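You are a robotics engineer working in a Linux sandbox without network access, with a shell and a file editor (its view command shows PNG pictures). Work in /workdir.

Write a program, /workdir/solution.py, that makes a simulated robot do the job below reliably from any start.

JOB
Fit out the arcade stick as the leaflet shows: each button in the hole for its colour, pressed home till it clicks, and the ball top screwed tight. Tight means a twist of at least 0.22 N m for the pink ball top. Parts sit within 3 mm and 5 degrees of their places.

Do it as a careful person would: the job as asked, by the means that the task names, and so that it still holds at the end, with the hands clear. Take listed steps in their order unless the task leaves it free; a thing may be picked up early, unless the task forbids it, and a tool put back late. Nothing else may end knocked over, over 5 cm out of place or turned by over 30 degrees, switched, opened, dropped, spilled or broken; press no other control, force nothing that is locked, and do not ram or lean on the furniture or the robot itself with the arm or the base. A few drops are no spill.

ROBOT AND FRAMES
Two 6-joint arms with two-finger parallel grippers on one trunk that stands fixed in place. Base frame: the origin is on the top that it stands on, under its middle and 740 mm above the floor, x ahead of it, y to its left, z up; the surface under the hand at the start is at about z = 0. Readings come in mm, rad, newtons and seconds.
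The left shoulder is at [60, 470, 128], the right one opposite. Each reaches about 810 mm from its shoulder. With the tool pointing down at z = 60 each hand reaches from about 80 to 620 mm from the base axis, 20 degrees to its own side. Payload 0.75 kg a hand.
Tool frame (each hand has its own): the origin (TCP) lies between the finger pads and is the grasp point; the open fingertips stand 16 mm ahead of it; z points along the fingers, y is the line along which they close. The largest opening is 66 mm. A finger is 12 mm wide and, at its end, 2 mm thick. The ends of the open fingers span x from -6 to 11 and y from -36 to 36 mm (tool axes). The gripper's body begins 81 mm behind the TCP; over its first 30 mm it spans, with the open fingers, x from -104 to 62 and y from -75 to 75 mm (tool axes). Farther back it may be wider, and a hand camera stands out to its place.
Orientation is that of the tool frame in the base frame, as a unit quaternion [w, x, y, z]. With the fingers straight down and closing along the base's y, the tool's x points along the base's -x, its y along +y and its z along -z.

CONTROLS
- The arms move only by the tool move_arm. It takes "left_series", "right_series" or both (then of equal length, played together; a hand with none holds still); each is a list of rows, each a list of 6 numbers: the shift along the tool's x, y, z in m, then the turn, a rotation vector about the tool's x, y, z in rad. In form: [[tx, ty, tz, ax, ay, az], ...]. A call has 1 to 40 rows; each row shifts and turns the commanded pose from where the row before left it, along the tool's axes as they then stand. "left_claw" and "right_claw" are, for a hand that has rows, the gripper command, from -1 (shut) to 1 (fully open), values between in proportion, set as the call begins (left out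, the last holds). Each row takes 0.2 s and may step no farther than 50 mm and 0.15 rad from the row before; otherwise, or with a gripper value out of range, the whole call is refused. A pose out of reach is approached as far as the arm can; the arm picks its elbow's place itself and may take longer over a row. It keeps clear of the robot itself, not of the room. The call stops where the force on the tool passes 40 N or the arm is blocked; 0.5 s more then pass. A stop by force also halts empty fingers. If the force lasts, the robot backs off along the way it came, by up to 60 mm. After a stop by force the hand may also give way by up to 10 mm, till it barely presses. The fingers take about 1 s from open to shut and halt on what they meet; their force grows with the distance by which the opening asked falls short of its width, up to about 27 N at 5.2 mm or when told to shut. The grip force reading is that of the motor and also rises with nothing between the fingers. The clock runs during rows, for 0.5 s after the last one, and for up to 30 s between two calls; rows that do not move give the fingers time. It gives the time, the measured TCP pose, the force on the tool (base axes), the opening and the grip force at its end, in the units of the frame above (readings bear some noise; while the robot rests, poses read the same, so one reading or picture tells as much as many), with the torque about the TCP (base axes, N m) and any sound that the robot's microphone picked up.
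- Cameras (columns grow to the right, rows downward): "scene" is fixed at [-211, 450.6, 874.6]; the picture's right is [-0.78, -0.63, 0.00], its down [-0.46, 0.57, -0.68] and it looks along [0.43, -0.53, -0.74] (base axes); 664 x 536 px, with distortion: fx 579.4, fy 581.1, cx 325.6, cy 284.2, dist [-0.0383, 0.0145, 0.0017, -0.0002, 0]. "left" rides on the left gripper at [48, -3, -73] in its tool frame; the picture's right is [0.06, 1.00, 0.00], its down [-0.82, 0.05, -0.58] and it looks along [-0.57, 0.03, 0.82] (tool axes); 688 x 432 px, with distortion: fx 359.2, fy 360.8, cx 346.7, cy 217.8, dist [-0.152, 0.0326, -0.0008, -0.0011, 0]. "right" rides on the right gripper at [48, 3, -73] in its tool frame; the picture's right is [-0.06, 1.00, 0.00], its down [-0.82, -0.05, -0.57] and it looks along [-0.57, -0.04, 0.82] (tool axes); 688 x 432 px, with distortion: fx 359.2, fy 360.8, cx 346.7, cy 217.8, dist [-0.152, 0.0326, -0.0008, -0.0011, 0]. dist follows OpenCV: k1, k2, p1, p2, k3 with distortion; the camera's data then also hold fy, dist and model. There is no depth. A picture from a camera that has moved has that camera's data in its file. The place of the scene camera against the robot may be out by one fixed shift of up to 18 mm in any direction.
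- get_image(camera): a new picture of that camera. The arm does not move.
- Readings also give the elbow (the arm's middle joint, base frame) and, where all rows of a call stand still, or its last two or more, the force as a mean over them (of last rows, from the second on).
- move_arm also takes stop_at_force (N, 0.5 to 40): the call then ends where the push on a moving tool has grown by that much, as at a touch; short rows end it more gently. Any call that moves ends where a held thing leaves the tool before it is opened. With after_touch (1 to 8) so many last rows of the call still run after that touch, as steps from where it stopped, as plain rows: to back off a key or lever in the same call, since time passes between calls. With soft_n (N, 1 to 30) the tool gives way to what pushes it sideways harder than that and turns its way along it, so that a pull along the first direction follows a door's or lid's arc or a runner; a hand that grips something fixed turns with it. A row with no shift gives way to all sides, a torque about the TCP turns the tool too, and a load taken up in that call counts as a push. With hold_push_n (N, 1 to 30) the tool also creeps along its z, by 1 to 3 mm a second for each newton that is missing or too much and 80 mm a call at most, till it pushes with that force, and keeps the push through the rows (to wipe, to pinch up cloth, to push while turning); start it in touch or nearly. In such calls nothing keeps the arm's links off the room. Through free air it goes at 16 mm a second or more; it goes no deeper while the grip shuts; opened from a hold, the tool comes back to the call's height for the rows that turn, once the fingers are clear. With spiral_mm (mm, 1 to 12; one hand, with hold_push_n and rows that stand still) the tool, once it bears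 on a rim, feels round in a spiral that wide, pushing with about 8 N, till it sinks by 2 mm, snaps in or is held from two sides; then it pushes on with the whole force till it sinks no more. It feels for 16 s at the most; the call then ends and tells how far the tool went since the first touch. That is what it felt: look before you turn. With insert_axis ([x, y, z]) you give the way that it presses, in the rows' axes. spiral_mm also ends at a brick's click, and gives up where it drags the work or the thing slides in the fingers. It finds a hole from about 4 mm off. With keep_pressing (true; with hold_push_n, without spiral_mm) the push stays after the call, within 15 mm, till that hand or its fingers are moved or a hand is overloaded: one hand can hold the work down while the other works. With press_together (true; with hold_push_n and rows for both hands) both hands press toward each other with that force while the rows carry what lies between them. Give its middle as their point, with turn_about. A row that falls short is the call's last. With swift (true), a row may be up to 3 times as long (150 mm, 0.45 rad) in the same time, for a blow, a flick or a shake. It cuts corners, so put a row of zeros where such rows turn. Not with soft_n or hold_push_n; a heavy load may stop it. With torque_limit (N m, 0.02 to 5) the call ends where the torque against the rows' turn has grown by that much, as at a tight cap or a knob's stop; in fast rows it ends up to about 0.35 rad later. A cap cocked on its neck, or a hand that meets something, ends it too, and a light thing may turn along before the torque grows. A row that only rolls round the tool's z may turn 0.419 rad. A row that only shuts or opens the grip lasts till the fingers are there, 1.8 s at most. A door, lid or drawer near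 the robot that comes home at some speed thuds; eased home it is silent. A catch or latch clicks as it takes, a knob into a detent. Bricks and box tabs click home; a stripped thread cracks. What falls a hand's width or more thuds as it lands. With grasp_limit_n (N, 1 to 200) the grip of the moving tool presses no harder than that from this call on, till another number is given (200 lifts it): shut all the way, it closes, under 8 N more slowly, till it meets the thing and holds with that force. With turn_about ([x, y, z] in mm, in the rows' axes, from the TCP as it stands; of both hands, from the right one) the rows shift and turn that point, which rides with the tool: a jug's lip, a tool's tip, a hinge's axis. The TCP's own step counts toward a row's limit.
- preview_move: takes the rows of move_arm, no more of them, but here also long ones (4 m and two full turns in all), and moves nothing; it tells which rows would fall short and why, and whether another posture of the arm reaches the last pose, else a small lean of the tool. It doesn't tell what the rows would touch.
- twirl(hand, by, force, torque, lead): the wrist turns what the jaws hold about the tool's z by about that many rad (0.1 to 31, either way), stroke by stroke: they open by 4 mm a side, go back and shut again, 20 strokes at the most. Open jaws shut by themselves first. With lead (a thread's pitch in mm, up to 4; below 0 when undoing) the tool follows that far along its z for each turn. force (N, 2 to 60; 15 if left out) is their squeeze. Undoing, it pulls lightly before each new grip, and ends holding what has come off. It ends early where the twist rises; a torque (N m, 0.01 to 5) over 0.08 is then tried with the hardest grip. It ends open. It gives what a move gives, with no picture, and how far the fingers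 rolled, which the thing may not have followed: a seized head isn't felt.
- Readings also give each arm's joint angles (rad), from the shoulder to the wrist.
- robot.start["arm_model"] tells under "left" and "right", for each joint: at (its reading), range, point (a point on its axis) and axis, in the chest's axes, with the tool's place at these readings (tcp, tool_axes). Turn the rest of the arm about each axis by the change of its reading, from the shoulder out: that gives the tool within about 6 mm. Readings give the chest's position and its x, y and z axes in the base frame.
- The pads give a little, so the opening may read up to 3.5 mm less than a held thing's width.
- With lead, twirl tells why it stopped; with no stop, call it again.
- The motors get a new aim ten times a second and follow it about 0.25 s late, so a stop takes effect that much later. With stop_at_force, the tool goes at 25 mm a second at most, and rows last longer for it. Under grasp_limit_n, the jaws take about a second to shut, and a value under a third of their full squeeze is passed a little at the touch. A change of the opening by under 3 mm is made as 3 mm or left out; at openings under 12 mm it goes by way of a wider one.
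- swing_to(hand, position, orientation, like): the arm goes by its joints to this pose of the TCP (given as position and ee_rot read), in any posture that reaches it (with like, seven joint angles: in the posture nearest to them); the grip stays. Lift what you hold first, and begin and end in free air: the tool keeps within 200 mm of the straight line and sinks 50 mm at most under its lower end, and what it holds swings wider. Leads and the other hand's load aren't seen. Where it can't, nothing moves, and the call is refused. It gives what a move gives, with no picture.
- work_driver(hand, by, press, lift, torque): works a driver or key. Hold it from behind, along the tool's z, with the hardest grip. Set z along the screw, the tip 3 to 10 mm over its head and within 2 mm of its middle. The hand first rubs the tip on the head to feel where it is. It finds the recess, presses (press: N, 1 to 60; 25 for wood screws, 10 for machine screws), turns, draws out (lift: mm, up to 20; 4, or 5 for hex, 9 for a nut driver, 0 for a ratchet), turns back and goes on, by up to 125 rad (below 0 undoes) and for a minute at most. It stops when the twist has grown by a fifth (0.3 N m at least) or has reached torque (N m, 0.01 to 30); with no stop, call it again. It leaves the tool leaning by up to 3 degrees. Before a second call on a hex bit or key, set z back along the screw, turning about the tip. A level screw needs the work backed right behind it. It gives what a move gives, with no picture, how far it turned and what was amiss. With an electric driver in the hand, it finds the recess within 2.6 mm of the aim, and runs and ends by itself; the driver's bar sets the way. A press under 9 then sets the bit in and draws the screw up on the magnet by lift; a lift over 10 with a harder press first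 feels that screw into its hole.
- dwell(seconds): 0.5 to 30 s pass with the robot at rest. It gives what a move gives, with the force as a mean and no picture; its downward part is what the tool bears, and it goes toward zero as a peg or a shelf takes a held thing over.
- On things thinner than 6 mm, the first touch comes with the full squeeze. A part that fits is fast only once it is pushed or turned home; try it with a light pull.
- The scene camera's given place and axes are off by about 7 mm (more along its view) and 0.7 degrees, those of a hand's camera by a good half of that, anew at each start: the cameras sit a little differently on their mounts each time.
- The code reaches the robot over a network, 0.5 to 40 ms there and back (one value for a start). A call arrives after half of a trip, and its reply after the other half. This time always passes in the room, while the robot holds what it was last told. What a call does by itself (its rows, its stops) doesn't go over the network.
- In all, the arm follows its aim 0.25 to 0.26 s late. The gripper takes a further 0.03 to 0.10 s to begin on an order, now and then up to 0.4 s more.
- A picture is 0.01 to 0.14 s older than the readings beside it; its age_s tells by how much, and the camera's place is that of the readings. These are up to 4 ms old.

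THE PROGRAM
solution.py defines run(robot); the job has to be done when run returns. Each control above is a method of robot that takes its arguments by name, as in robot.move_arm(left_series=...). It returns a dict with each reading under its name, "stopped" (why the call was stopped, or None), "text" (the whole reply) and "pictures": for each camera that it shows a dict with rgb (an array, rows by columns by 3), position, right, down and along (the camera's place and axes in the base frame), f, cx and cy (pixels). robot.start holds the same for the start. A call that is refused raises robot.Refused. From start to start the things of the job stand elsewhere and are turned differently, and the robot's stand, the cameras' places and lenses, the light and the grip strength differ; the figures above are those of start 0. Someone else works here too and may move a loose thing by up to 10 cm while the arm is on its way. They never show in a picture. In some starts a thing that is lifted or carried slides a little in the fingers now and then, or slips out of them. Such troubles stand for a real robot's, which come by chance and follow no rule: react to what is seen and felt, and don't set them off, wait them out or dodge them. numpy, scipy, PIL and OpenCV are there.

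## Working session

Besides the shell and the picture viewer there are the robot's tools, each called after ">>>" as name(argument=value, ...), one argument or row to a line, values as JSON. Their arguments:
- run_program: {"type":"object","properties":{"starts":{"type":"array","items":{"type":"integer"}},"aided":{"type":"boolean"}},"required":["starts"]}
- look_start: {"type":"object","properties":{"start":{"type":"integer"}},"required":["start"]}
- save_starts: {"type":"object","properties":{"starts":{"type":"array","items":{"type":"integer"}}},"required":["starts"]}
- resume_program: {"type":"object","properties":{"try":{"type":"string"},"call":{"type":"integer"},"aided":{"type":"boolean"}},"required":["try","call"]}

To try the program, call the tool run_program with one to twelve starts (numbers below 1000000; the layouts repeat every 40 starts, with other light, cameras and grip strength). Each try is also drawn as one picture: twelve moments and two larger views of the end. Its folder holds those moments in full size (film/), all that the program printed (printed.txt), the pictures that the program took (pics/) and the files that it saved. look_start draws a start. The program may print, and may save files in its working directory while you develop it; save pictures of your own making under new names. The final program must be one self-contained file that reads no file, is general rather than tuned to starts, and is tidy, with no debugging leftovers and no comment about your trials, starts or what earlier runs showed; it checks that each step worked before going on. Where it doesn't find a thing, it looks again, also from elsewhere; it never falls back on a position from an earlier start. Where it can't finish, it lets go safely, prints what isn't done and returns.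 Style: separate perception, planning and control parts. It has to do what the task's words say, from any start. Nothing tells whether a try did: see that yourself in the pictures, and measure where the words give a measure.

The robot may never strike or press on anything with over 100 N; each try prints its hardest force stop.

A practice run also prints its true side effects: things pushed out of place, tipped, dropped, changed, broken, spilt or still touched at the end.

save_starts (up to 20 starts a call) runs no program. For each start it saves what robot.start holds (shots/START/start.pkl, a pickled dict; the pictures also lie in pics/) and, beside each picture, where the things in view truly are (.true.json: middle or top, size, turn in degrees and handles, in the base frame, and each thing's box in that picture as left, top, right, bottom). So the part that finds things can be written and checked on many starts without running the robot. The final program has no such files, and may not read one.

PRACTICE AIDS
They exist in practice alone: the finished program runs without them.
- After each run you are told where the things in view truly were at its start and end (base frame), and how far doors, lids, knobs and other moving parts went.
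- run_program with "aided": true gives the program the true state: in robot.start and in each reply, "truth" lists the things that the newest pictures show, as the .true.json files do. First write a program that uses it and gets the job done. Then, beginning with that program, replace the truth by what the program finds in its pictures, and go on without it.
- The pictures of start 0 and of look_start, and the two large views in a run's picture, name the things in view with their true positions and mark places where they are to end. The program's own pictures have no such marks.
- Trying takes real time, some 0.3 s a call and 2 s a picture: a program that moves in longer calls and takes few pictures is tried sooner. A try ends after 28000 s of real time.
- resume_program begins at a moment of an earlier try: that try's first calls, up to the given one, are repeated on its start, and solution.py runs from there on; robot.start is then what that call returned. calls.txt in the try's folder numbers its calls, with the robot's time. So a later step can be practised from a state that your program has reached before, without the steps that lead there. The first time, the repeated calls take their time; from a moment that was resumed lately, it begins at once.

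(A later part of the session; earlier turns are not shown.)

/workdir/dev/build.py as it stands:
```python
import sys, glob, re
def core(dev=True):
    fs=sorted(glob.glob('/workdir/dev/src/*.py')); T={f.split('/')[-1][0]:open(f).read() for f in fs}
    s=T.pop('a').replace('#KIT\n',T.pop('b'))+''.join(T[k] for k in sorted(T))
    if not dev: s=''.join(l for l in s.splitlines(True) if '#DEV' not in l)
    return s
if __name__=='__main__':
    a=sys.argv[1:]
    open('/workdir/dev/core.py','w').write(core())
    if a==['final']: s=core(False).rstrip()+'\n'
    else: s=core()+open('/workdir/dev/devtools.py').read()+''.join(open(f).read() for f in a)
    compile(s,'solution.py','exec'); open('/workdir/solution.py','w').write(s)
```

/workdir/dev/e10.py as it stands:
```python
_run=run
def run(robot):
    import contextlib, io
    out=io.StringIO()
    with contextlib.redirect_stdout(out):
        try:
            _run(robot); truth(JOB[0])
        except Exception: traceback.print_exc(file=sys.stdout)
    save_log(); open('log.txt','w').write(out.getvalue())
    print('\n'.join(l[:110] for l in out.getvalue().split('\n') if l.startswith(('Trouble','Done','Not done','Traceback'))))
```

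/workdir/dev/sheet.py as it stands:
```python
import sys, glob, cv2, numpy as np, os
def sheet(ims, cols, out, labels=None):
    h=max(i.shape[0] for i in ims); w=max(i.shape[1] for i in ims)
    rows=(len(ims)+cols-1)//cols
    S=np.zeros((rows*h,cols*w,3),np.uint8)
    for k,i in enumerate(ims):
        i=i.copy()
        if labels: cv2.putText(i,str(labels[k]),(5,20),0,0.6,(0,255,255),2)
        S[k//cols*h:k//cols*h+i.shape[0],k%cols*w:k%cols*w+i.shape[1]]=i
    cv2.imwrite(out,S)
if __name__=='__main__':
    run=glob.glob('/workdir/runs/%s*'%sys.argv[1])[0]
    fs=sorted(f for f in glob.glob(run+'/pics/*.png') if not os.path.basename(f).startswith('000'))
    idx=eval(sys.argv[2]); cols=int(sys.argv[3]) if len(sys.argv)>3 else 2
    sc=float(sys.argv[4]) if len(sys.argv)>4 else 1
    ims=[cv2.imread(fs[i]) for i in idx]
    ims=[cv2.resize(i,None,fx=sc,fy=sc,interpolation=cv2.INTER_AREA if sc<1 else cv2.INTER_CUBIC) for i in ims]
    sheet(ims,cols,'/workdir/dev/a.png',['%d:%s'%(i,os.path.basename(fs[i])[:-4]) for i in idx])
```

>>> run_program(
  starts=[266,267,268,269,270,271,272,273,274,275,276,277],
)

```text
start 266: the program ran to its end; ended at 911 s after 477 calls; force stops 0; side effects: none; picture: runs/050_start266/film.png
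truly, at the start (base frame, mm): arcade stick case middle [294.0, -87.0, 44.0], turned -172.0 degrees; shaft sleeve middle [322.0, 161.0, 17.0], turned -78.0 degrees; dust washer middle [307.0, 235.0, 17.0], turned -78.0 degrees; red arcade button middle [300.0, -355.0, 18.0], turned -90.0 degrees; yellow arcade button middle [225.0, -280.0, 18.0], turned -90.0 degrees; green arcade button middle [375.0, -355.0, 18.0], turned -90.0 degrees; blue arcade button middle [225.0, -430.0, 18.0], turned -90.0 degrees; yellow arcade button middle [300.0, -430.0, 18.0], turned -90.0 degrees; blue arcade button middle [375.0, -280.0, 18.0], turned -90.0 degrees; red arcade button middle [225.0, -355.0, 18.0], turned -90.0 degrees; green arcade button middle [300.0, -280.0, 18.0], turned -90.0 degrees; small white button middle [209.0, 215.0, 18.0], turned -78.0 degrees; small orange button middle [224.0, 141.0, 18.0], turned -78.0 degrees; small white button middle [194.0, 288.0, 18.0], turned -78.0 degrees; pink ball top middle [292.0, 308.0, 20.0], turned -78.0 degrees; purple t-shirt middle [592.0, 438.0, 44.0], its own corners (two of the hem, then the upper outer ends) [[498.0, 430.0, 3.0], [602.0, 456.0, 2.0], [511.0, 309.0, 12.0], [523.0, 497.0, 1.0]], the middle of its top edge [702.0, 406.0, 5.0], 12% lying open
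truly, at the end (base frame, mm): arcade stick case middle [295.0, -88.0, 44.0], turned -173.0 degrees; shaft sleeve middle [378.0, -70.0, 66.0], turned -109.0 degrees; dust washer middle [378.0, -69.0, 55.0], turned -109.0 degrees; red arcade button middle [229.0, -65.0, 48.0], turned -51.0 degrees; yellow arcade button middle [301.0, -43.0, 48.0], turned -78.0 degrees; green arcade button middle [192.0, -63.0, 48.0], turned -30.0 degrees; blue arcade button middle [197.0, -103.0, 48.0], turned -32.0 degrees; yellow arcade button middle [271.0, -100.0, 48.0], turned -41.0 degrees; blue arcade button middle [266.0, -61.0, 48.0], turned -61.0 degrees; red arcade button middle [306.0, -83.0, 48.0], turned -67.0 degrees; green arcade button middle [234.0, -105.0, 48.0], turned -60.0 degrees; small white button middle [278.0, -157.0, 48.0], turned -110.0 degrees; small orange button middle [241.0, -162.0, 48.0], turned -91.0 degrees; small white button middle [205.0, -166.0, 48.0], turned -105.0 degrees; pink ball top middle [378.0, -70.0, 95.0], turned -166.0 degrees; white button tray middle [315.0, -360.0, 6.0], turned -90.0 degrees
Trouble: the fingers missed the green button
Done: all buttons have clicked home and the ball top is tight.

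start 267: the program ran to its end; ended at 762 s after 397 calls; force stops 0; side effects: none; picture: runs/050_start267/film.png
truly, at the start (base frame, mm): arcade stick case middle [253.0, -97.0, 44.0], turned -2.0 degrees; shaft sleeve middle [296.0, 109.0, 17.0], turned -97.0 degrees; dust washer middle [305.0, 183.0, 17.0], turned -97.0 degrees; red arcade button middle [295.0, -422.0, 18.0], turned 59.0 degrees; yellow arcade button middle [225.0, -330.0, 18.0], turned -90.0 degrees; green arcade button middle [375.0, -405.0, 18.0], turned -90.0 degrees; blue arcade button middle [225.0, -480.0, 18.0], turned -90.0 degrees; yellow arcade button middle [300.0, -480.0, 18.0], turned -90.0 degrees; blue arcade button middle [375.0, -330.0, 18.0], turned -90.0 degrees; red arcade button middle [225.0, -405.0, 18.0], turned -90.0 degrees; green arcade button middle [300.0, -330.0, 18.0], turned -90.0 degrees; small white button middle [206.0, 196.0, 18.0], turned -97.0 degrees; small orange button middle [196.0, 122.0, 18.0], turned -97.0 degrees; small white button middle [216.0, 271.0, 18.0], turned -97.0 degrees; pink ball top middle [315.0, 258.0, 20.0], turned -97.0 degrees; white button tray middle [315.0, -410.0, 6.0], turned -90.0 degrees
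truly, at the end (base frame, mm): arcade stick case middle [251.0, -99.0, 44.0], turned -1.0 degrees; shaft sleeve middle [166.0, -105.0, 66.0], turned -127.0 degrees; dust washer middle [167.0, -105.0, 55.0], turned -127.0 degrees; red arcade button middle [239.0, -103.0, 48.0], turned 116.0 degrees; yellow arcade button middle [238.0, -143.0, 48.0], turned -62.0 degrees; green arcade button middle [349.0, -139.0, 48.0], turned -52.0 degrees; blue arcade button middle [350.0, -99.0, 48.0], turned -30.0 degrees; yellow arcade button middle [276.0, -90.0, 48.0], turned -24.0 degrees; blue arcade button middle [275.0, -130.0, 48.0], turned -55.0 degrees; red arcade button middle [312.0, -131.0, 48.0], turned -56.0 degrees; green arcade button middle [313.0, -91.0, 48.0], turned -66.0 degrees; small white button middle [277.0, -33.0, 48.0], turned -101.0 degrees; small orange button middle [314.0, -34.0, 48.0], turned -80.0 degrees; small white button middle [351.0, -35.0, 48.0], turned -88.0 degrees; pink ball top middle [166.0, -105.0, 95.0], turned 168.0 degrees; white button tray middle [315.0, -410.0, 6.0], turned -90.0 degrees
Done: all buttons have clicked home and the ball top is tight.

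start 268: the program ran to its end; ended at 805 s after 410 calls; force stops 0; side effects: none; picture: runs/050_start268/film.png
truly, at the start (base frame, mm): arcade stick case middle [274.0, -49.0, 44.0], turned -171.0 degrees; shaft sleeve middle [312.0, 158.0, 17.0], turned -97.0 degrees; dust washer middle [321.0, 233.0, 17.0], turned -97.0 degrees; red arcade button middle [295.0, -385.0, 18.0], turned -89.0 degrees; yellow arcade button middle [218.0, -311.0, 18.0], turned -89.0 degrees; green arcade button middle [370.0, -383.0, 18.0], turned -89.0 degrees; blue arcade button middle [221.0, -461.0, 18.0], turned -89.0 degrees; yellow arcade button middle [296.0, -460.0, 18.0], turned -89.0 degrees; blue arcade button middle [368.0, -308.0, 18.0], turned -89.0 degrees; red arcade button middle [220.0, -386.0, 18.0], turned -89.0 degrees; green arcade button middle [293.0, -310.0, 18.0], turned -89.0 degrees; small white button middle [221.0, 245.0, 18.0], turned -97.0 degrees; small orange button middle [212.0, 170.0, 18.0], turned -97.0 degrees; small white button middle [230.0, 319.0, 18.0], turned -97.0 degrees; pink ball top middle [329.0, 307.0, 20.0], turned -97.0 degrees; purple t-shirt middle [592.0, 438.0, 44.0], its own corners (two of the hem, then the upper outer ends) [[498.0, 430.0, 3.0], [602.0, 456.0, 2.0], [511.0, 309.0, 12.0], [523.0, 497.0, 1.0]], the middle of its top edge [702.0, 406.0, 5.0], 12% lying open
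truly, at the end (base frame, mm): arcade stick case middle [274.0, -49.0, 44.0], turned -171.0 degrees; shaft sleeve middle [357.0, -28.0, 66.0], turned -121.0 degrees; dust washer middle [357.0, -29.0, 55.0], turned -116.0 degrees; red arcade button middle [208.0, -28.0, 48.0], turned -36.0 degrees; yellow arcade button middle [279.0, -4.0, 48.0], turned -69.0 degrees; green arcade button middle [215.0, -68.0, 48.0], turned -30.0 degrees; blue arcade button middle [177.0, -67.0, 48.0], turned -27.0 degrees; yellow arcade button middle [251.0, -62.0, 48.0], turned -25.0 degrees; blue arcade button middle [245.0, -23.0, 48.0], turned -58.0 degrees; red arcade button middle [286.0, -43.0, 48.0], turned -63.0 degrees; green arcade button middle [171.0, -27.0, 48.0], turned -47.0 degrees; small white button middle [260.0, -118.0, 48.0], turned -117.0 degrees; small orange button middle [223.0, -124.0, 48.0], turned -138.0 degrees; small white button middle [187.0, -130.0, 48.0], turned -136.0 degrees; pink ball top middle [357.0, -28.0, 95.0], turned 171.0 degrees; white button tray middle [310.0, -389.0, 6.0], turned -89.0 degrees
Trouble: the small orange button is not where it was
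Done: all buttons have clicked home and the ball top is tight.

start 269: the program ran to its end; ended at 828 s after 440 calls; force stops 0; side effects: none; picture: runs/050_start269/film.png
truly, at the start (base frame, mm): arcade stick case middle [257.0, -50.0, 44.0], turned -180.0 degrees; shaft sleeve middle [340.0, 167.0, 17.0], turned -85.0 degrees; dust washer middle [333.0, 242.0, 17.0], turned -85.0 degrees; red arcade button middle [275.0, -362.0, 18.0], turned 88.0 degrees; yellow arcade button middle [217.0, -294.0, 18.0], turned -90.0 degrees; green arcade button middle [367.0, -369.0, 18.0], turned -90.0 degrees; blue arcade button middle [217.0, -444.0, 18.0], turned -90.0 degrees; yellow arcade button middle [292.0, -444.0, 18.0], turned -90.0 degrees; blue arcade button middle [367.0, -294.0, 18.0], turned -90.0 degrees; red arcade button middle [217.0, -369.0, 18.0], turned -90.0 degrees; green arcade button middle [292.0, -294.0, 18.0], turned -90.0 degrees; small white button middle [233.0, 232.0, 18.0], turned -85.0 degrees; small orange button middle [240.0, 157.0, 18.0], turned -85.0 degrees; small white button middle [226.0, 307.0, 18.0], turned -85.0 degrees; white button tray middle [307.0, -374.0, 6.0], turned -90.0 degrees; purple t-shirt middle [592.0, 438.0, 44.0], its own corners (two of the hem, then the upper outer ends) [[498.0, 430.0, 3.0], [602.0, 456.0, 2.0], [511.0, 309.0, 12.0], [523.0, 497.0, 1.0]], the middle of its top edge [702.0, 406.0, 5.0], 12% lying open
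truly, at the end (base frame, mm): arcade stick case middle [257.0, -52.0, 44.0], turned 180.0 degrees; shaft sleeve middle [342.0, -45.0, 66.0], turned -62.0 degrees; dust washer middle [342.0, -45.0, 55.0], turned -106.0 degrees; red arcade button middle [195.0, -20.0, 48.0], turned 130.0 degrees; yellow arcade button middle [232.0, -60.0, 48.0], turned -72.0 degrees; green arcade button middle [195.0, -60.0, 48.0], turned -33.0 degrees; blue arcade button middle [232.0, -20.0, 48.0], turned -35.0 degrees; yellow arcade button middle [269.0, -8.0, 48.0], turned -35.0 degrees; blue arcade button middle [158.0, -53.0, 48.0], turned -46.0 degrees; red arcade button middle [269.0, -48.0, 48.0], turned -60.0 degrees; green arcade button middle [158.0, -13.0, 48.0], turned -48.0 degrees; small white button middle [158.0, -117.0, 48.0], turned -101.0 degrees; small orange button middle [195.0, -117.0, 48.0], turned -86.0 degrees; small white button middle [232.0, -117.0, 48.0], turned -108.0 degrees; pink ball top middle [342.0, -44.0, 95.0], turned -153.0 degrees; white button tray middle [307.0, -374.0, 6.0], turned -90.0 degrees
Done: all buttons have clicked home and the ball top is tight.

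start 270: the program ran to its end; ended at 927 s after 496 calls; force stops 0; side effects: none; picture: runs/050_start270/film.png
truly, at the start (base frame, mm): arcade stick case middle [232.0, -75.0, 44.0], turned -169.0 degrees; shaft sleeve middle [345.0, 155.0, 17.0], turned -81.0 degrees; dust washer middle [333.0, 229.0, 17.0], turned -81.0 degrees; red arcade button middle [357.0, -407.0, 18.0], turned -15.0 degrees; yellow arcade button middle [225.0, -280.0, 18.0], turned -90.0 degrees; green arcade button middle [375.0, -355.0, 18.0], turned -90.0 degrees; blue arcade button middle [225.0, -430.0, 18.0], turned -90.0 degrees; yellow arcade button middle [300.0, -430.0, 18.0], turned -90.0 degrees; blue arcade button middle [375.0, -280.0, 18.0], turned -90.0 degrees; red arcade button middle [225.0, -355.0, 18.0], turned -90.0 degrees; green arcade button middle [300.0, -280.0, 18.0], turned -90.0 degrees; small white button middle [234.0, 213.0, 18.0], turned -81.0 degrees; small orange button middle [246.0, 139.0, 18.0], turned -81.0 degrees; small white button middle [223.0, 288.0, 18.0], turned -81.0 degrees; pink ball top middle [321.0, 303.0, 20.0], turned -81.0 degrees; white button tray middle [315.0, -360.0, 6.0], turned -90.0 degrees
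truly, at the end (base frame, mm): arcade stick case middle [232.0, -80.0, 44.0], turned -170.0 degrees; shaft sleeve middle [315.0, -58.0, 66.0], turned -111.0 degrees; dust washer middle [315.0, -58.0, 55.0], turned -104.0 degrees; red arcade button middle [166.0, -59.0, 48.0], turned 45.0 degrees; yellow arcade button middle [209.0, -93.0, 48.0], turned -73.0 degrees; green arcade button middle [172.0, -99.0, 48.0], turned -24.0 degrees; blue arcade button middle [135.0, -98.0, 48.0], turned -23.0 degrees; yellow arcade button middle [237.0, -34.0, 48.0], turned -34.0 degrees; blue arcade button middle [202.0, -53.0, 48.0], turned -52.0 degrees; red arcade button middle [243.0, -74.0, 48.0], turned -60.0 degrees; green arcade button middle [128.0, -58.0, 48.0], turned -44.0 degrees; small white button middle [145.0, -161.0, 48.0], turned -51.0 degrees; small orange button middle [182.0, -155.0, 48.0], turned -85.0 degrees; small white button middle [218.0, -149.0, 48.0], turned -99.0 degrees; pink ball top middle [315.0, -58.0, 95.0], turned -162.0 degrees; white button tray middle [315.0, -360.0, 6.0], turned -90.0 degrees
Trouble: the small white button is not where it was
Trouble: the small white button is not where it was
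Done: all buttons have clicked home and the ball top is tight.

start 271: the program ran to its end; ended at 802 s after 420 calls; force stops 0; side effects: none; picture: runs/050_start271/film.png
truly, at the start (base frame, mm): arcade stick case middle [314.0, -56.0, 44.0], turned -92.0 degrees; shaft sleeve middle [327.0, 190.0, 17.0], turned -80.0 degrees; dust washer middle [314.0, 263.0, 17.0], turned -80.0 degrees; red arcade button middle [292.0, -372.0, 18.0], turned -90.0 degrees; yellow arcade button middle [217.0, -297.0, 18.0], turned -90.0 degrees; green arcade button middle [367.0, -373.0, 18.0], turned -90.0 degrees; blue arcade button middle [216.0, -447.0, 18.0], turned -90.0 degrees; yellow arcade button middle [291.0, -447.0, 18.0], turned -90.0 degrees; blue arcade button middle [367.0, -298.0, 18.0], turned -90.0 degrees; red arcade button middle [217.0, -372.0, 18.0], turned -90.0 degrees; green arcade button middle [292.0, -297.0, 18.0], turned -90.0 degrees; small white button middle [215.0, 246.0, 18.0], turned -80.0 degrees; small orange button middle [229.0, 172.0, 18.0], turned -80.0 degrees; small white button middle [202.0, 319.0, 18.0], turned -80.0 degrees; pink ball top middle [300.0, 337.0, 20.0], turned -80.0 degrees; purple t-shirt middle [592.0, 438.0, 44.0], its own corners (two of the hem, then the upper outer ends) [[498.0, 430.0, 3.0], [602.0, 456.0, 2.0], [511.0, 309.0, 12.0], [523.0, 497.0, 1.0]], the middle of its top edge [702.0, 406.0, 5.0], 12% lying open
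truly, at the end (base frame, mm): arcade stick case middle [314.0, -56.0, 44.0], turned -92.0 degrees; shaft sleeve middle [308.0, 30.0, 66.0], turned -85.0 degrees; dust washer middle [308.0, 29.0, 55.0], turned -100.0 degrees; red arcade button middle [310.0, -43.0, 48.0], turned -52.0 degrees; yellow arcade button middle [270.0, -42.0, 48.0], turned -76.0 degrees; green arcade button middle [273.0, -154.0, 48.0], turned -52.0 degrees; blue arcade button middle [282.0, -80.0, 48.0], turned -19.0 degrees; yellow arcade button middle [322.0, -81.0, 48.0], turned -41.0 degrees; blue arcade button middle [313.0, -155.0, 48.0], turned -73.0 degrees; red arcade button middle [281.0, -117.0, 48.0], turned -65.0 degrees; green arcade button middle [321.0, -118.0, 48.0], turned -71.0 degrees; small white button middle [377.0, -156.0, 48.0], turned -125.0 degrees; small orange button middle [378.0, -119.0, 48.0], turned -106.0 degrees; small white button middle [379.0, -82.0, 48.0], turned -118.0 degrees; pink ball top middle [308.0, 30.0, 95.0], turned -155.0 degrees; white button tray middle [307.0, -377.0, 6.0], turned -90.0 degrees
Trouble: the fingers missed the blue button
Done: all buttons have clicked home and the ball top is tight.

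start 272: the program ran to its end; ended at 833 s after 436 calls; force stops 2, the hardest at 44 N; side effects: none; picture: runs/050_start272/film.png
truly, at the start (base frame, mm): arcade stick case middle [243.0, -161.0, 44.0], turned -96.0 degrees; shaft sleeve middle [355.0, 65.0, 17.0], turned -90.0 degrees; dust washer middle [355.0, 140.0, 17.0], turned -90.0 degrees; red arcade button middle [284.0, -463.0, 18.0], turned 98.0 degrees; yellow arcade button middle [215.0, -384.0, 18.0], turned -88.0 degrees; green arcade button middle [367.0, -453.0, 18.0], turned -88.0 degrees; blue arcade button middle [220.0, -534.0, 18.0], turned -88.0 degrees; yellow arcade button middle [295.0, -531.0, 18.0], turned -88.0 degrees; blue arcade button middle [365.0, -379.0, 18.0], turned -88.0 degrees; red arcade button middle [217.0, -459.0, 18.0], turned -88.0 degrees; green arcade button middle [290.0, -381.0, 18.0], turned -88.0 degrees; small white button middle [255.0, 140.0, 18.0], turned -90.0 degrees; small orange button middle [255.0, 65.0, 18.0], turned -90.0 degrees; small white button middle [255.0, 215.0, 18.0], turned -90.0 degrees; pink ball top middle [355.0, 215.0, 20.0], turned -90.0 degrees; purple t-shirt middle [592.0, 338.0, 44.0], its own corners (two of the hem, then the upper outer ends) [[498.0, 330.0, 3.0], [602.0, 356.0, 2.0], [511.0, 209.0, 12.0], [523.0, 397.0, 1.0]], the middle of its top edge [702.0, 306.0, 5.0], 12% lying open
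truly, at the end (base frame, mm): arcade stick case middle [240.0, -162.0, 44.0], turned -94.0 degrees; shaft sleeve middle [238.0, -77.0, 66.0], turned -120.0 degrees; dust washer middle [238.0, -77.0, 55.0], turned -112.0 degrees; red arcade button middle [237.0, -150.0, 48.0], turned 161.0 degrees; yellow arcade button middle [247.0, -188.0, 48.0], turned -60.0 degrees; green arcade button middle [244.0, -225.0, 48.0], turned -38.0 degrees; blue arcade button middle [234.0, -261.0, 48.0], turned -17.0 degrees; yellow arcade button middle [197.0, -147.0, 48.0], turned -11.0 degrees; blue arcade button middle [207.0, -185.0, 48.0], turned -40.0 degrees; red arcade button middle [204.0, -222.0, 48.0], turned -33.0 degrees; green arcade button middle [194.0, -258.0, 48.0], turned -50.0 degrees; small white button middle [298.0, -266.0, 48.0], turned -125.0 degrees; small orange button middle [301.0, -229.0, 48.0], turned -114.0 degrees; small white button middle [304.0, -192.0, 48.0], turned -138.0 degrees; pink ball top middle [238.0, -77.0, 95.0], turned -176.0 degrees; white button tray middle [307.0, -461.0, 6.0], turned -88.0 degrees
Trouble: the small white button is not where it was
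Trouble: the right arm was stopped: stopped in row 4 (right hand): the force on the tool passed its limit at 44 N (the readings are from after the stop); the commanded pose is now the measured one
Trouble: the right arm was stopped: stopped in row 4 (right hand): the force on the tool passed its limit at 40 N (the readings are from after the stop); the commanded pose is now the measured one
Done: all buttons have clicked home and the ball top is tight.

start 273: the program ran to its end; ended at 798 s after 430 calls; force stops 0; side effects: none; picture: runs/050_start273/film.png
truly, at the start (base frame, mm): arcade stick case middle [315.0, -70.0, 44.0], turned -89.0 degrees; shaft sleeve middle [338.0, 164.0, 17.0], turned -88.0 degrees; dust washer middle [336.0, 239.0, 17.0], turned -88.0 degrees; red arcade button middle [294.0, -366.0, 18.0], turned -89.0 degrees; yellow arcade button middle [217.0, -293.0, 18.0], turned -89.0 degrees; green arcade button middle [369.0, -364.0, 18.0], turned -89.0 degrees; blue arcade button middle [221.0, -443.0, 18.0], turned -89.0 degrees; yellow arcade button middle [296.0, -441.0, 18.0], turned -89.0 degrees; blue arcade button middle [367.0, -289.0, 18.0], turned -89.0 degrees; red arcade button middle [219.0, -368.0, 18.0], turned -89.0 degrees; green arcade button middle [292.0, -291.0, 18.0], turned -89.0 degrees; small white button middle [236.0, 235.0, 18.0], turned -88.0 degrees; small orange button middle [238.0, 160.0, 18.0], turned -88.0 degrees; small white button middle [233.0, 310.0, 18.0], turned -88.0 degrees; pink ball top middle [333.0, 314.0, 20.0], turned -88.0 degrees; white button tray middle [309.0, -370.0, 6.0], turned -89.0 degrees
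truly, at the end (base frame, mm): arcade stick case middle [315.0, -69.0, 44.0], turned -88.0 degrees; shaft sleeve middle [304.0, 16.0, 66.0], turned -110.0 degrees; dust washer middle [305.0, 15.0, 55.0], turned -110.0 degrees; red arcade button middle [285.0, -132.0, 48.0], turned -56.0 degrees; yellow arcade button middle [270.0, -58.0, 48.0], turned -76.0 degrees; green arcade button middle [325.0, -131.0, 48.0], turned -55.0 degrees; blue arcade button middle [284.0, -95.0, 48.0], turned -41.0 degrees; yellow arcade button middle [324.0, -94.0, 48.0], turned -44.0 degrees; blue arcade button middle [319.0, -168.0, 48.0], turned -73.0 degrees; red arcade button middle [310.0, -57.0, 48.0], turned -63.0 degrees; green arcade button middle [279.0, -169.0, 48.0], turned -69.0 degrees; small white button middle [383.0, -166.0, 48.0], turned -125.0 degrees; small orange button middle [382.0, -129.0, 48.0], turned -122.0 degrees; small white button middle [381.0, -92.0, 48.0], turned -132.0 degrees; pink ball top middle [304.0, 16.0, 95.0], turned -174.0 degrees; white button tray middle [309.0, -370.0, 6.0], turned -89.0 degrees
Done: all buttons have clicked home and the ball top is tight.

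start 274: the program ran to its end; ended at 844 s after 439 calls; force stops 0; side effects: none; picture: runs/050_start274/film.png
truly, at the start (base frame, mm): arcade stick case middle [302.0, -59.0, 44.0], turned 85.0 degrees; shaft sleeve middle [303.0, 177.0, 17.0], turned -98.0 degrees; dust washer middle [314.0, 251.0, 17.0], turned -98.0 degrees; red arcade button middle [317.0, -341.0, 18.0], turned 87.0 degrees; yellow arcade button middle [225.0, -278.0, 18.0], turned -90.0 degrees; green arcade button middle [375.0, -353.0, 18.0], turned -90.0 degrees; blue arcade button middle [224.0, -428.0, 18.0], turned -90.0 degrees; yellow arcade button middle [299.0, -428.0, 18.0], turned -90.0 degrees; blue arcade button middle [375.0, -278.0, 18.0], turned -90.0 degrees; red arcade button middle [225.0, -353.0, 18.0], turned -90.0 degrees; green arcade button middle [300.0, -278.0, 18.0], turned -90.0 degrees; small white button middle [215.0, 265.0, 18.0], turned -98.0 degrees; small orange button middle [204.0, 191.0, 18.0], turned -98.0 degrees; small white button middle [226.0, 339.0, 18.0], turned -98.0 degrees; pink ball top middle [325.0, 325.0, 20.0], turned -98.0 degrees; purple t-shirt middle [592.0, 438.0, 44.0], its own corners (two of the hem, then the upper outer ends) [[498.0, 430.0, 3.0], [602.0, 456.0, 2.0], [511.0, 309.0, 12.0], [523.0, 497.0, 1.0]], the middle of its top edge [702.0, 406.0, 5.0], 12% lying open
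truly, at the end (base frame, mm): arcade stick case middle [302.0, -59.0, 44.0], turned 85.0 degrees; shaft sleeve middle [303.0, -145.0, 66.0], turned -150.0 degrees; dust washer middle [303.0, -145.0, 55.0], turned -148.0 degrees; red arcade button middle [339.0, 0.0, 48.0], turned 120.0 degrees; yellow arcade button middle [296.0, -33.0, 48.0], turned -81.0 degrees; green arcade button middle [299.0, 3.0, 48.0], turned -39.0 degrees; blue arcade button middle [336.0, -37.0, 48.0], turned -48.0 degrees; yellow arcade button middle [345.0, -75.0, 48.0], turned -47.0 degrees; blue arcade button middle [309.0, 40.0, 48.0], turned -60.0 degrees; red arcade button middle [305.0, -71.0, 48.0], turned -65.0 degrees; green arcade button middle [349.0, 36.0, 48.0], turned -66.0 degrees; small white button middle [239.0, -28.0, 48.0], turned -117.0 degrees; small orange button middle [242.0, 8.0, 48.0], turned -106.0 degrees; small white button middle [246.0, 45.0, 48.0], turned -123.0 degrees; pink ball top middle [303.0, -145.0, 95.0], turned 136.0 degrees; white button tray middle [315.0, -358.0, 6.0], turned -90.0 degrees
Done: all buttons have clicked home and the ball top is tight.

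start 275: the program ran to its end; ended at 828 s after 436 calls; force stops 0; side effects: none; picture: runs/050_start275/film.png
truly, at the start (base frame, mm): arcade stick case middle [271.0, -55.0, 44.0], turned -21.0 degrees; shaft sleeve middle [312.0, 182.0, 17.0], turned -88.0 degrees; dust washer middle [310.0, 257.0, 17.0], turned -88.0 degrees; red arcade button middle [300.0, -355.0, 18.0], turned -90.0 degrees; yellow arcade button middle [225.0, -280.0, 18.0], turned -90.0 degrees; green arcade button middle [375.0, -355.0, 18.0], turned -90.0 degrees; blue arcade button middle [225.0, -430.0, 18.0], turned -90.0 degrees; yellow arcade button middle [300.0, -430.0, 18.0], turned -90.0 degrees; blue arcade button middle [375.0, -280.0, 18.0], turned -90.0 degrees; red arcade button middle [225.0, -355.0, 18.0], turned -90.0 degrees; green arcade button middle [300.0, -280.0, 18.0], turned -90.0 degrees; small white button middle [210.0, 254.0, 18.0], turned -88.0 degrees; small orange button middle [212.0, 179.0, 18.0], turned -88.0 degrees; small white button middle [207.0, 329.0, 18.0], turned -88.0 degrees; pink ball top middle [307.0, 332.0, 20.0], turned -88.0 degrees; white button tray middle [315.0, -360.0, 6.0], turned -90.0 degrees
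truly, at the end (base frame, mm): arcade stick case middle [271.0, -54.0, 44.0], turned -21.0 degrees; shaft sleeve middle [189.0, -31.0, 66.0], turned -134.0 degrees; dust washer middle [189.0, -30.0, 55.0], turned -129.0 degrees; red arcade button middle [318.0, -105.0, 48.0], turned -62.0 degrees; yellow arcade button middle [244.0, -90.0, 48.0], turned -79.0 degrees; green arcade button middle [332.0, -67.0, 48.0], turned -55.0 degrees; blue arcade button middle [283.0, -92.0, 48.0], turned -20.0 degrees; yellow arcade button middle [298.0, -54.0, 48.0], turned -42.0 degrees; blue arcade button middle [364.0, -87.0, 48.0], turned -72.0 degrees; red arcade button middle [258.0, -53.0, 48.0], turned -60.0 degrees; green arcade button middle [350.0, -125.0, 48.0], turned -74.0 degrees; small white button middle [387.0, -27.0, 48.0], turned -90.0 degrees; small orange button middle [353.0, -14.0, 48.0], turned -86.0 degrees; small white button middle [318.0, -1.0, 48.0], turned -107.0 degrees; pink ball top middle [189.0, -31.0, 95.0], turned 179.0 degrees; white button tray middle [315.0, -360.0, 6.0], turned -90.0 degrees
Trouble: the dust washer has tipped in the fingers
Done: all buttons have clicked home and the ball top is tight.

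start 276: the program ran to its end; ended at 803 s after 422 calls; force stops 0; side effects: none; picture: runs/050_start276/film.png
truly, at the start (base frame, mm): arcade stick case middle [288.0, -124.0, 44.0], turned -16.0 degrees; shaft sleeve middle [334.0, 121.0, 17.0], turned -83.0 degrees; dust washer middle [326.0, 195.0, 17.0], turned -83.0 degrees; red arcade button middle [310.0, -387.0, 18.0], turned -32.0 degrees; yellow arcade button middle [225.0, -330.0, 18.0], turned -90.0 degrees; green arcade button middle [375.0, -405.0, 18.0], turned -90.0 degrees; blue arcade button middle [225.0, -480.0, 18.0], turned -90.0 degrees; yellow arcade button middle [300.0, -480.0, 18.0], turned -90.0 degrees; blue arcade button middle [375.0, -330.0, 18.0], turned -90.0 degrees; red arcade button middle [225.0, -405.0, 18.0], turned -90.0 degrees; green arcade button middle [300.0, -330.0, 18.0], turned -90.0 degrees; small white button middle [226.0, 184.0, 18.0], turned -83.0 degrees; small orange button middle [235.0, 109.0, 18.0], turned -83.0 degrees; small white button middle [217.0, 258.0, 18.0], turned -83.0 degrees; pink ball top middle [317.0, 270.0, 20.0], turned -83.0 degrees; purple t-shirt middle [592.0, 388.0, 44.0], its own corners (two of the hem, then the upper outer ends) [[498.0, 380.0, 3.0], [602.0, 406.0, 2.0], [511.0, 259.0, 12.0], [523.0, 447.0, 1.0]], the middle of its top edge [702.0, 356.0, 5.0], 12% lying open
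truly, at the end (base frame, mm): arcade stick case middle [216.0, -133.0, 44.0], turned -11.0 degrees; shaft sleeve middle [131.0, -124.0, 66.0], turned -121.0 degrees; dust washer middle [130.0, -125.0, 55.0], turned -118.0 degrees; red arcade button middle [203.0, -135.0, 48.0], turned 12.0 degrees; yellow arcade button middle [242.0, -129.0, 48.0], turned -55.0 degrees; green arcade button middle [278.0, -136.0, 48.0], turned -43.0 degrees; blue arcade button middle [313.0, -150.0, 48.0], turned -35.0 degrees; yellow arcade button middle [195.0, -174.0, 48.0], turned -20.0 degrees; blue arcade button middle [234.0, -168.0, 48.0], turned -54.0 degrees; red arcade button middle [270.0, -175.0, 48.0], turned -46.0 degrees; green arcade button middle [305.0, -190.0, 48.0], turned -71.0 degrees; small white button middle [253.0, -73.0, 48.0], turned -90.0 degrees; small orange button middle [289.0, -80.0, 48.0], turned -22.0 degrees; small white button middle [326.0, -88.0, 48.0], turned -90.0 degrees; pink ball top middle [131.0, -124.0, 95.0], turned 143.0 degrees; white button tray middle [315.0, -410.0, 6.0], turned -90.0 degrees
Done: all buttons have clicked home and the ball top is tight.

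start 277: the program ran to its end; ended at 754 s after 410 calls; force stops 0; side effects: none; picture: runs/050_start277/film.png
truly, at the start (base frame, mm): arcade stick case middle [273.0, -52.0, 44.0], turned -1.0 degrees; shaft sleeve middle [331.0, 168.0, 17.0], turned -79.0 degrees; dust washer middle [316.0, 241.0, 17.0], turned -79.0 degrees; red arcade button middle [309.0, -368.0, 18.0], turned 15.0 degrees; yellow arcade button middle [219.0, -306.0, 18.0], turned -89.0 degrees; green arcade button middle [370.0, -378.0, 18.0], turned -89.0 degrees; blue arcade button middle [222.0, -456.0, 18.0], turned -89.0 degrees; yellow arcade button middle [297.0, -455.0, 18.0], turned -89.0 degrees; blue arcade button middle [369.0, -303.0, 18.0], turned -89.0 degrees; red arcade button middle [220.0, -381.0, 18.0], turned -89.0 degrees; green arcade button middle [294.0, -305.0, 18.0], turned -89.0 degrees; small white button middle [218.0, 222.0, 18.0], turned -79.0 degrees; small orange button middle [233.0, 148.0, 18.0], turned -79.0 degrees; small white button middle [203.0, 295.0, 18.0], turned -79.0 degrees; pink ball top middle [301.0, 315.0, 20.0], turned -79.0 degrees; white button tray middle [311.0, -384.0, 6.0], turned -89.0 degrees
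truly, at the end (base frame, mm): arcade stick case middle [272.0, -50.0, 44.0], turned -2.0 degrees; shaft sleeve middle [187.0, -55.0, 66.0], turned -117.0 degrees; dust washer middle [187.0, -56.0, 55.0], turned -112.0 degrees; red arcade button middle [260.0, -54.0, 48.0], turned 52.0 degrees; yellow arcade button middle [298.0, -42.0, 48.0], turned -63.0 degrees; green arcade button middle [370.0, -92.0, 48.0], turned -52.0 degrees; blue arcade button middle [296.0, -82.0, 48.0], turned -36.0 degrees; yellow arcade button middle [259.0, -94.0, 48.0], turned -35.0 degrees; blue arcade button middle [371.0, -52.0, 48.0], turned -67.0 degrees; red arcade button middle [333.0, -84.0, 48.0], turned -66.0 degrees; green arcade button middle [335.0, -44.0, 48.0], turned -68.0 degrees; small white button middle [300.0, 15.0, 48.0], turned -81.0 degrees; small orange button middle [336.0, 13.0, 48.0], turned -76.0 degrees; small white button middle [373.0, 12.0, 48.0], turned -70.0 degrees; pink ball top middle [187.0, -56.0, 95.0], turned -166.0 degrees; white button tray middle [311.0, -384.0, 6.0], turned -89.0 degrees
Done: all buttons have clicked home and the ball top is tight.
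```

View /workdir/runs/050_start272/film.png

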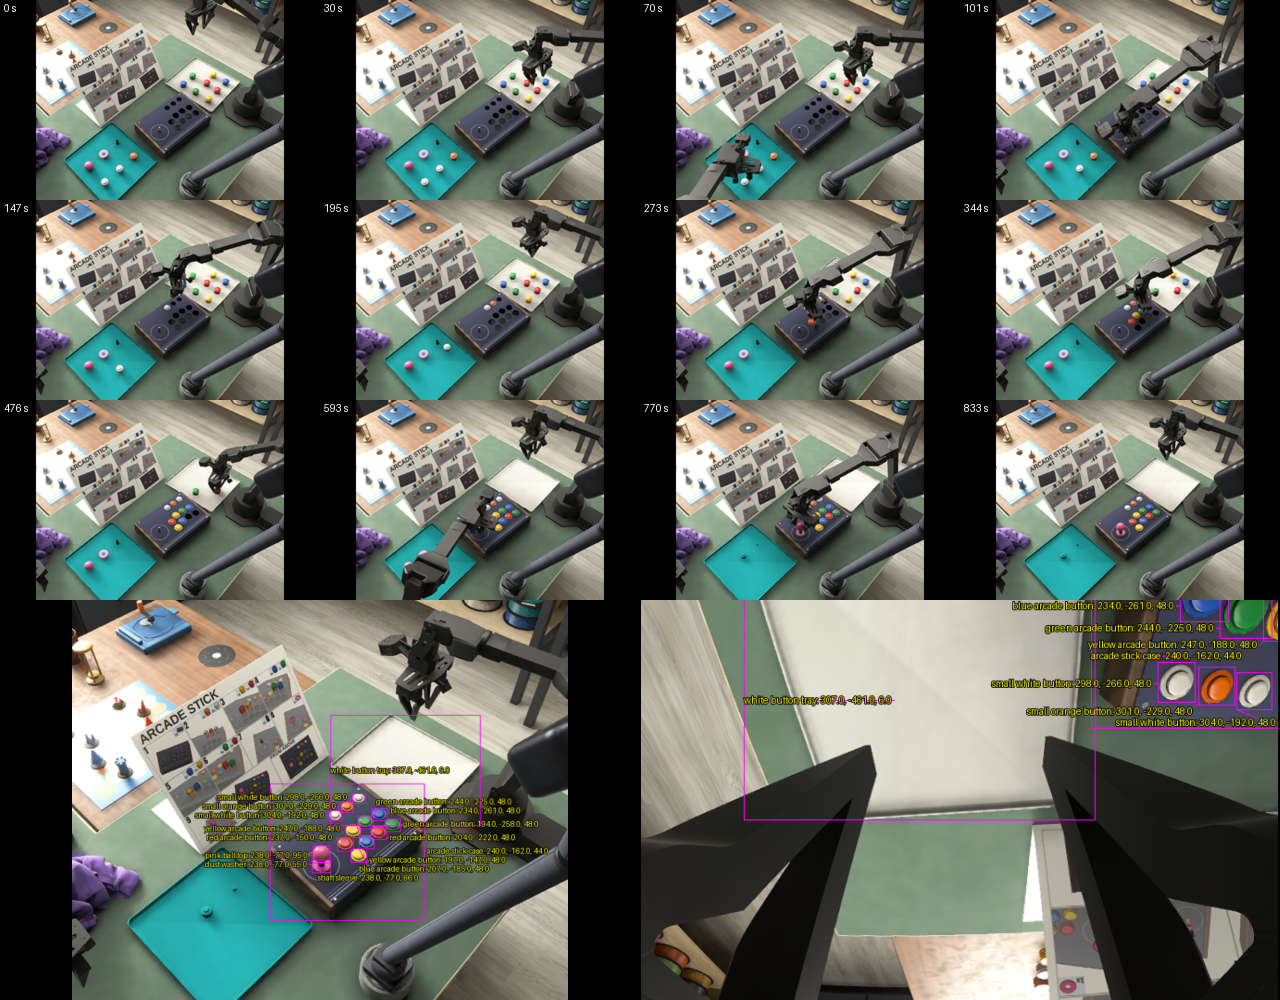

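```bash
cd /workdir && ls runs/050_start272 runs/050_start272/pics | head -30; sed -n 1,70p runs/050_start272/calls.txt | cut -c1-220; grep -n -i "stopped" runs/050_start272/calls.txt | cut -c1-260 | head
```

```text
runs/050_start272:
calls.txt
film
film.png
pics
printed.txt
solution.py

runs/050_start272/pics:
000_left.json
000_left.png
000_right.json
000_right.png
000_scene.json
000_scene.png
003_right.json
003_right.png
005_right.json
005_right.png
008_right.json
008_right.png
011_right.json
011_right.png
013_right.json
013_right.png
016_right.json
016_right.png
019_left.json
019_left.png
022_left.json
1 7.1 s move_arm
2 7.1 s get_image
3 11.5 s move_arm
4 11.5 s get_image
5 16.8 s move_arm
6 16.9 s get_image
7 22.3 s move_arm
8 22.4 s get_image
9 25.8 s move_arm
10 25.8 s get_image
11 30.0 s move_arm
12 30.0 s get_image
13 37.1 s move_arm
14 37.2 s get_image
15 43.5 s move_arm
16 43.5 s get_image
17 48.8 s move_arm
18 48.8 s get_image
19 55.0 s move_arm
20 55.0 s get_image
21 58.6 s move_arm
22 58.7 s get_image
23 63.4 s move_arm
24 63.4 s get_image
25 69.6 s move_arm
26 69.6 s get_image
27 73.0 s move_arm
28 74.0 s move_arm
29 76.2 s move_arm
30 80.9 s move_arm
31 81.0 s get_image
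32 83.5 s move_arm
33 84.7 s move_arm
34 85.6 s move_arm
35 87.2 s move_arm
36 93.4 s move_arm
37 97.3 s move_arm
38 97.3 s get_image
39 100.9 s move_arm
40 102.9 s move_arm
41 104.0 s move_arm
42 108.0 s move_arm
43 108.0 s get_image
44 110.4 s move_arm
45 112.4 s move_arm
46 114.3 s move_arm
47 114.3 s get_image
48 118.5 s move_arm
49 118.5 s get_image
50 120.0 s move_arm
51 121.0 s move_arm
52 122.5 s move_arm
53 122.6 s get_image
54 124.5 s move_arm
55 126.1 s move_arm
56 127.4 s move_arm
57 129.0 s move_arm
58 135.0 s move_arm
59 135.0 s get_image
60 139.0 s move_arm
61 140.9 s move_arm
62 141.9 s move_arm
63 147.1 s move_arm
64 147.1 s get_image
65 149.6 s move_arm
66 151.5 s move_arm
67 153.5 s move_arm
68 153.5 s get_image
69 157.8 s move_arm
70 157.8 s get_image
```

```bash
cd /workdir && python3 dev/build.py dev/e10.py && wc -l solution.py
```

```text
2428 solution.py
```

>>> run_program(
  starts=[272,276],
)

```text
start 272: the program ran to its end; ended at 792 s after 419 calls; force stops 0; side effects: none; picture: runs/051_start272/film.png
truly, at the start (base frame, mm): arcade stick case middle [243.0, -161.0, 44.0], turned -96.0 degrees; shaft sleeve middle [355.0, 65.0, 17.0], turned -90.0 degrees; dust washer middle [355.0, 140.0, 17.0], turned -90.0 degrees; red arcade button middle [284.0, -463.0, 18.0], turned 98.0 degrees; yellow arcade button middle [215.0, -384.0, 18.0], turned -88.0 degrees; green arcade button middle [367.0, -453.0, 18.0], turned -88.0 degrees; blue arcade button middle [220.0, -534.0, 18.0], turned -88.0 degrees; yellow arcade button middle [295.0, -531.0, 18.0], turned -88.0 degrees; blue arcade button middle [365.0, -379.0, 18.0], turned -88.0 degrees; red arcade button middle [217.0, -459.0, 18.0], turned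 -88.0 degrees; green arcade button middle [290.0, -381.0, 18.0], turned -88.0 degrees; small white button middle [255.0, 140.0, 18.0], turned -90.0 degrees; small orange button middle [255.0, 65.0, 18.0], turned -90.0 degrees; small white button middle [255.0, 215.0, 18.0], turned -90.0 degrees; pink ball top middle [355.0, 215.0, 20.0], turned -90.0 degrees; purple t-shirt middle [592.0, 338.0, 44.0], its own corners (two of the hem, then the upper outer ends) [[498.0, 330.0, 3.0], [602.0, 356.0, 2.0], [511.0, 209.0, 12.0], [523.0, 397.0, 1.0]], the middle of its top edge [702.0, 306.0, 5.0], 12% lying open
truly, at the end (base frame, mm): arcade stick case middle [242.0, -161.0, 44.0], turned -95.0 degrees; shaft sleeve middle [242.0, -75.0, 66.0], turned -113.0 degrees; dust washer middle [242.0, -76.0, 55.0], turned -113.0 degrees; red arcade button middle [239.0, -149.0, 48.0], turned 159.0 degrees; yellow arcade button middle [249.0, -187.0, 48.0], turned -63.0 degrees; green arcade button middle [195.0, -256.0, 48.0], turned -35.0 degrees; blue arcade button middle [235.0, -260.0, 48.0], turned -18.0 degrees; yellow arcade button middle [199.0, -145.0, 48.0], turned -12.0 degrees; blue arcade button middle [209.0, -183.0, 48.0], turned -41.0 degrees; red arcade button middle [205.0, -220.0, 48.0], turned -35.0 degrees; green arcade button middle [245.0, -224.0, 48.0], turned -55.0 degrees; small white button middle [305.0, -192.0, 48.0], turned -85.0 degrees; small orange button middle [302.0, -229.0, 48.0], turned -116.0 degrees; small white button middle [299.0, -266.0, 48.0], turned -106.0 degrees; pink ball top middle [242.0, -76.0, 95.0], turned -176.0 degrees; white button tray middle [307.0, -461.0, 6.0], turned -88.0 degrees
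Trouble: the small white button is not where it was
Done: all buttons have clicked home and the ball top is tight.

start 276: the program ran to its end; ended at 756 s after 410 calls; force stops 0; side effects: none; picture: runs/051_start276/film.png
truly, at the start (base frame, mm): arcade stick case middle [288.0, -124.0, 44.0], turned -16.0 degrees; shaft sleeve middle [334.0, 121.0, 17.0], turned -83.0 degrees; dust washer middle [326.0, 195.0, 17.0], turned -83.0 degrees; red arcade button middle [310.0, -387.0, 18.0], turned -32.0 degrees; yellow arcade button middle [225.0, -330.0, 18.0], turned -90.0 degrees; green arcade button middle [375.0, -405.0, 18.0], turned -90.0 degrees; blue arcade button middle [225.0, -480.0, 18.0], turned -90.0 degrees; yellow arcade button middle [300.0, -480.0, 18.0], turned -90.0 degrees; blue arcade button middle [375.0, -330.0, 18.0], turned -90.0 degrees; red arcade button middle [225.0, -405.0, 18.0], turned -90.0 degrees; green arcade button middle [300.0, -330.0, 18.0], turned -90.0 degrees; small white button middle [226.0, 184.0, 18.0], turned -83.0 degrees; small orange button middle [235.0, 109.0, 18.0], turned -83.0 degrees; small white button middle [217.0, 258.0, 18.0], turned -83.0 degrees; pink ball top middle [317.0, 270.0, 20.0], turned -83.0 degrees; purple t-shirt middle [592.0, 388.0, 44.0], its own corners (two of the hem, then the upper outer ends) [[498.0, 380.0, 3.0], [602.0, 406.0, 2.0], [511.0, 259.0, 12.0], [523.0, 447.0, 1.0]], the middle of its top edge [702.0, 356.0, 5.0], 12% lying open
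truly, at the end (base frame, mm): arcade stick case middle [285.0, -127.0, 44.0], turned -14.0 degrees; shaft sleeve middle [200.0, -114.0, 66.0], turned -114.0 degrees; dust washer middle [200.0, -114.0, 55.0], turned -112.0 degrees; red arcade button middle [272.0, -128.0, 48.0], turned 5.0 degrees; yellow arcade button middle [311.0, -124.0, 48.0], turned -75.0 degrees; green arcade button middle [347.0, -133.0, 48.0], turned -50.0 degrees; blue arcade button middle [381.0, -149.0, 48.0], turned -40.0 degrees; yellow arcade button middle [262.0, -166.0, 48.0], turned -29.0 degrees; blue arcade button middle [301.0, -163.0, 48.0], turned -62.0 degrees; red arcade button middle [337.0, -172.0, 48.0], turned -64.0 degrees; green arcade button middle [371.0, -188.0, 48.0], turned -80.0 degrees; small white button middle [325.0, -69.0, 48.0], turned -86.0 degrees; small orange button middle [361.0, -78.0, 48.0], turned -117.0 degrees; small white button middle [397.0, -87.0, 48.0], turned -118.0 degrees; pink ball top middle [200.0, -114.0, 95.0], turned -167.0 degrees; white button tray middle [315.0, -410.0, 6.0], turned -90.0 degrees
Done: all buttons have clicked home and the ball top is tight.
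```

```bash
cd /workdir && cp dev/final_050.py solution.py && cat dev/fv.py | head -40; python3 - <<'E'
import json,glob,os
import numpy as np
t={int(l.split()[0]):l.split()[1] for l in open('runs/050_start272/calls.txt') if l.split() and l.split()[0].isdigit()}
out=[]
for f in sorted(glob.glob('runs/050_start272/pics/*.json')):
    j=json.load(open(f)); n=os.path.basename(f)[:-5]
    if 'scene' in n: continue
    out.append(f"{n[:5]}{np.round(j['position']).astype(int).tolist()}".replace(' ',''))
print(' '.join(out))
E
```

```text
import sys,glob; sys.path.insert(0,'/workdir/dev')
import cv2
from sheet import sheet
def files(run):
    d=glob.glob('/workdir/runs/%s*'%run)[0]
    fs=[f for f in sorted(glob.glob(d+'/pics/*.png'),key=lambda f:int(f.split('/')[-1].split('_')[0])) if '/000_' not in f]
    shots=[int(l.split()[0]) for l in open(d+'/calls.txt') if 'get_image' in l]
    return dict(zip(shots[::-1],fs[::-1]))
if __name__=='__main__':
    a=sys.argv; F=files(a[1]); ns=list(eval(a[2])); crop=eval(a[4]) if len(a)>4 else (0,688,0,432,0.7)
    sheet([cv2.resize(cv2.imread(F[n])[crop[2]:crop[3],crop[0]:crop[1]],None,fx=crop[4],fy=crop[4],interpolation=cv2.INTER_CUBIC if crop[4]>=1 else cv2.INTER_AREA) for n in ns],int(a[3]),'/workdir/dev/a.png',[str(n) for n in ns])
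000_l[348,466,278] 000_r[305,-429,400] 003_r[238,-81,291] 005_r[264,-212,294] 008_r[273,-235,253] 011_r[172,-177,222] 013_r[291,-362,291] 016_r[152,-360,290] 019_l[180,53,287] 022_l[144,-1,249] 025_l[246,15,219] 028_l[295,340,290] 030_l[152,340,288] 033_l[259,60,293] 036_l[219,248,140] 042_l[171,-25,203] 051_r[181,-114,190] 058_r[282,-229,206] 063_r[282,-229,163] 065_r[282,-230,155] 070_r[283,-230,174] 078_r[240,9,128] 084_r[267,-274,197] 088_r[266,-275,152] 091_r[266,-275,145] 095_r[267,-276,164] 102_l[224,175,138] 106_l[261,60,289] 110_r[282,0,134] 115_r[259,-309,191] 121_r[261,-309,147] 123_r[260,-309,140] 127_r[258,-307,162] 134_r[244,-469,142] 140_r[224,-192,206] 145_r[225,-192,162] 147_r[225,-193,152] 151_r[226,-192,174] 158_r[183,-412,141] 162_r[230,-229,206] 168_r[231,-228,161] 170_r[230,-228,153] 174_r[230,-228,173] 181_r[327,-458,141] 186_r[226,-262,207] 190_r[225,-264,162] 192_r[225,-264,154] 196_r[226,-264,173] 203_r[182,-520,140] 208_r[212,-299,207] 213_r[214,-299,163] 215_r[214,-299,155] 219_r[215,-299,176] 226_r[258,-522,141] 231_r[188,-190,206] 236_r[190,-190,160] 238_r[190,-191,154] 242_r[190,-191,171] 249_r[327,-394,142] 253_r[196,-228,206] 259_r[197,-228,163] 261_r[197,-227,154] 265_r[196,-228,174] 271_r[178,-466,141] 276_r[190,-263,208] 280_r[192,-264,164] 282_r[191,-264,155] 286_r[192,-263,176] 293_r[254,-401,141] 297_r[178,-298,207] 301_r[180,-299,163] 304_r[180,-299,154] 308_r[179,-299,175] 313_r[170,-291,186] 318_r[170,-291,186] 324_r[170,-291,167] 327_l[315,112,122] 332_l[220,-20,189] 337_l[216,-20,180] 339_l[217,-20,180] 341_l[218,-20,161] 346_l[218,-21,163] 348_l[309,184,110] 353_l[216,-21,180] 357_l[218,-23,168] 362_l[218,-23,158] 364_l[219,-22,156] 367_l[217,-21,157] 369_l[217,-21,149] 373_l[219,-22,144] 375_l[312,245,132] 381_l[170,-10,193]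 388_r[181,-106,184] 393_r[229,-123,199] 398_r[228,-123,187] 400_r[201,-81,177] 403_r[201,-80,202] 405_r[292,-58,205] 415_r[291,-59,179] 424_r[289,-60,179] 432_r[289,-60,178] 440_r[288,-60,177] 449_r[288,-60,175] 456_r[287,-60,175] 463_r[287,-60,175] 471_r[287,-59,175]
```

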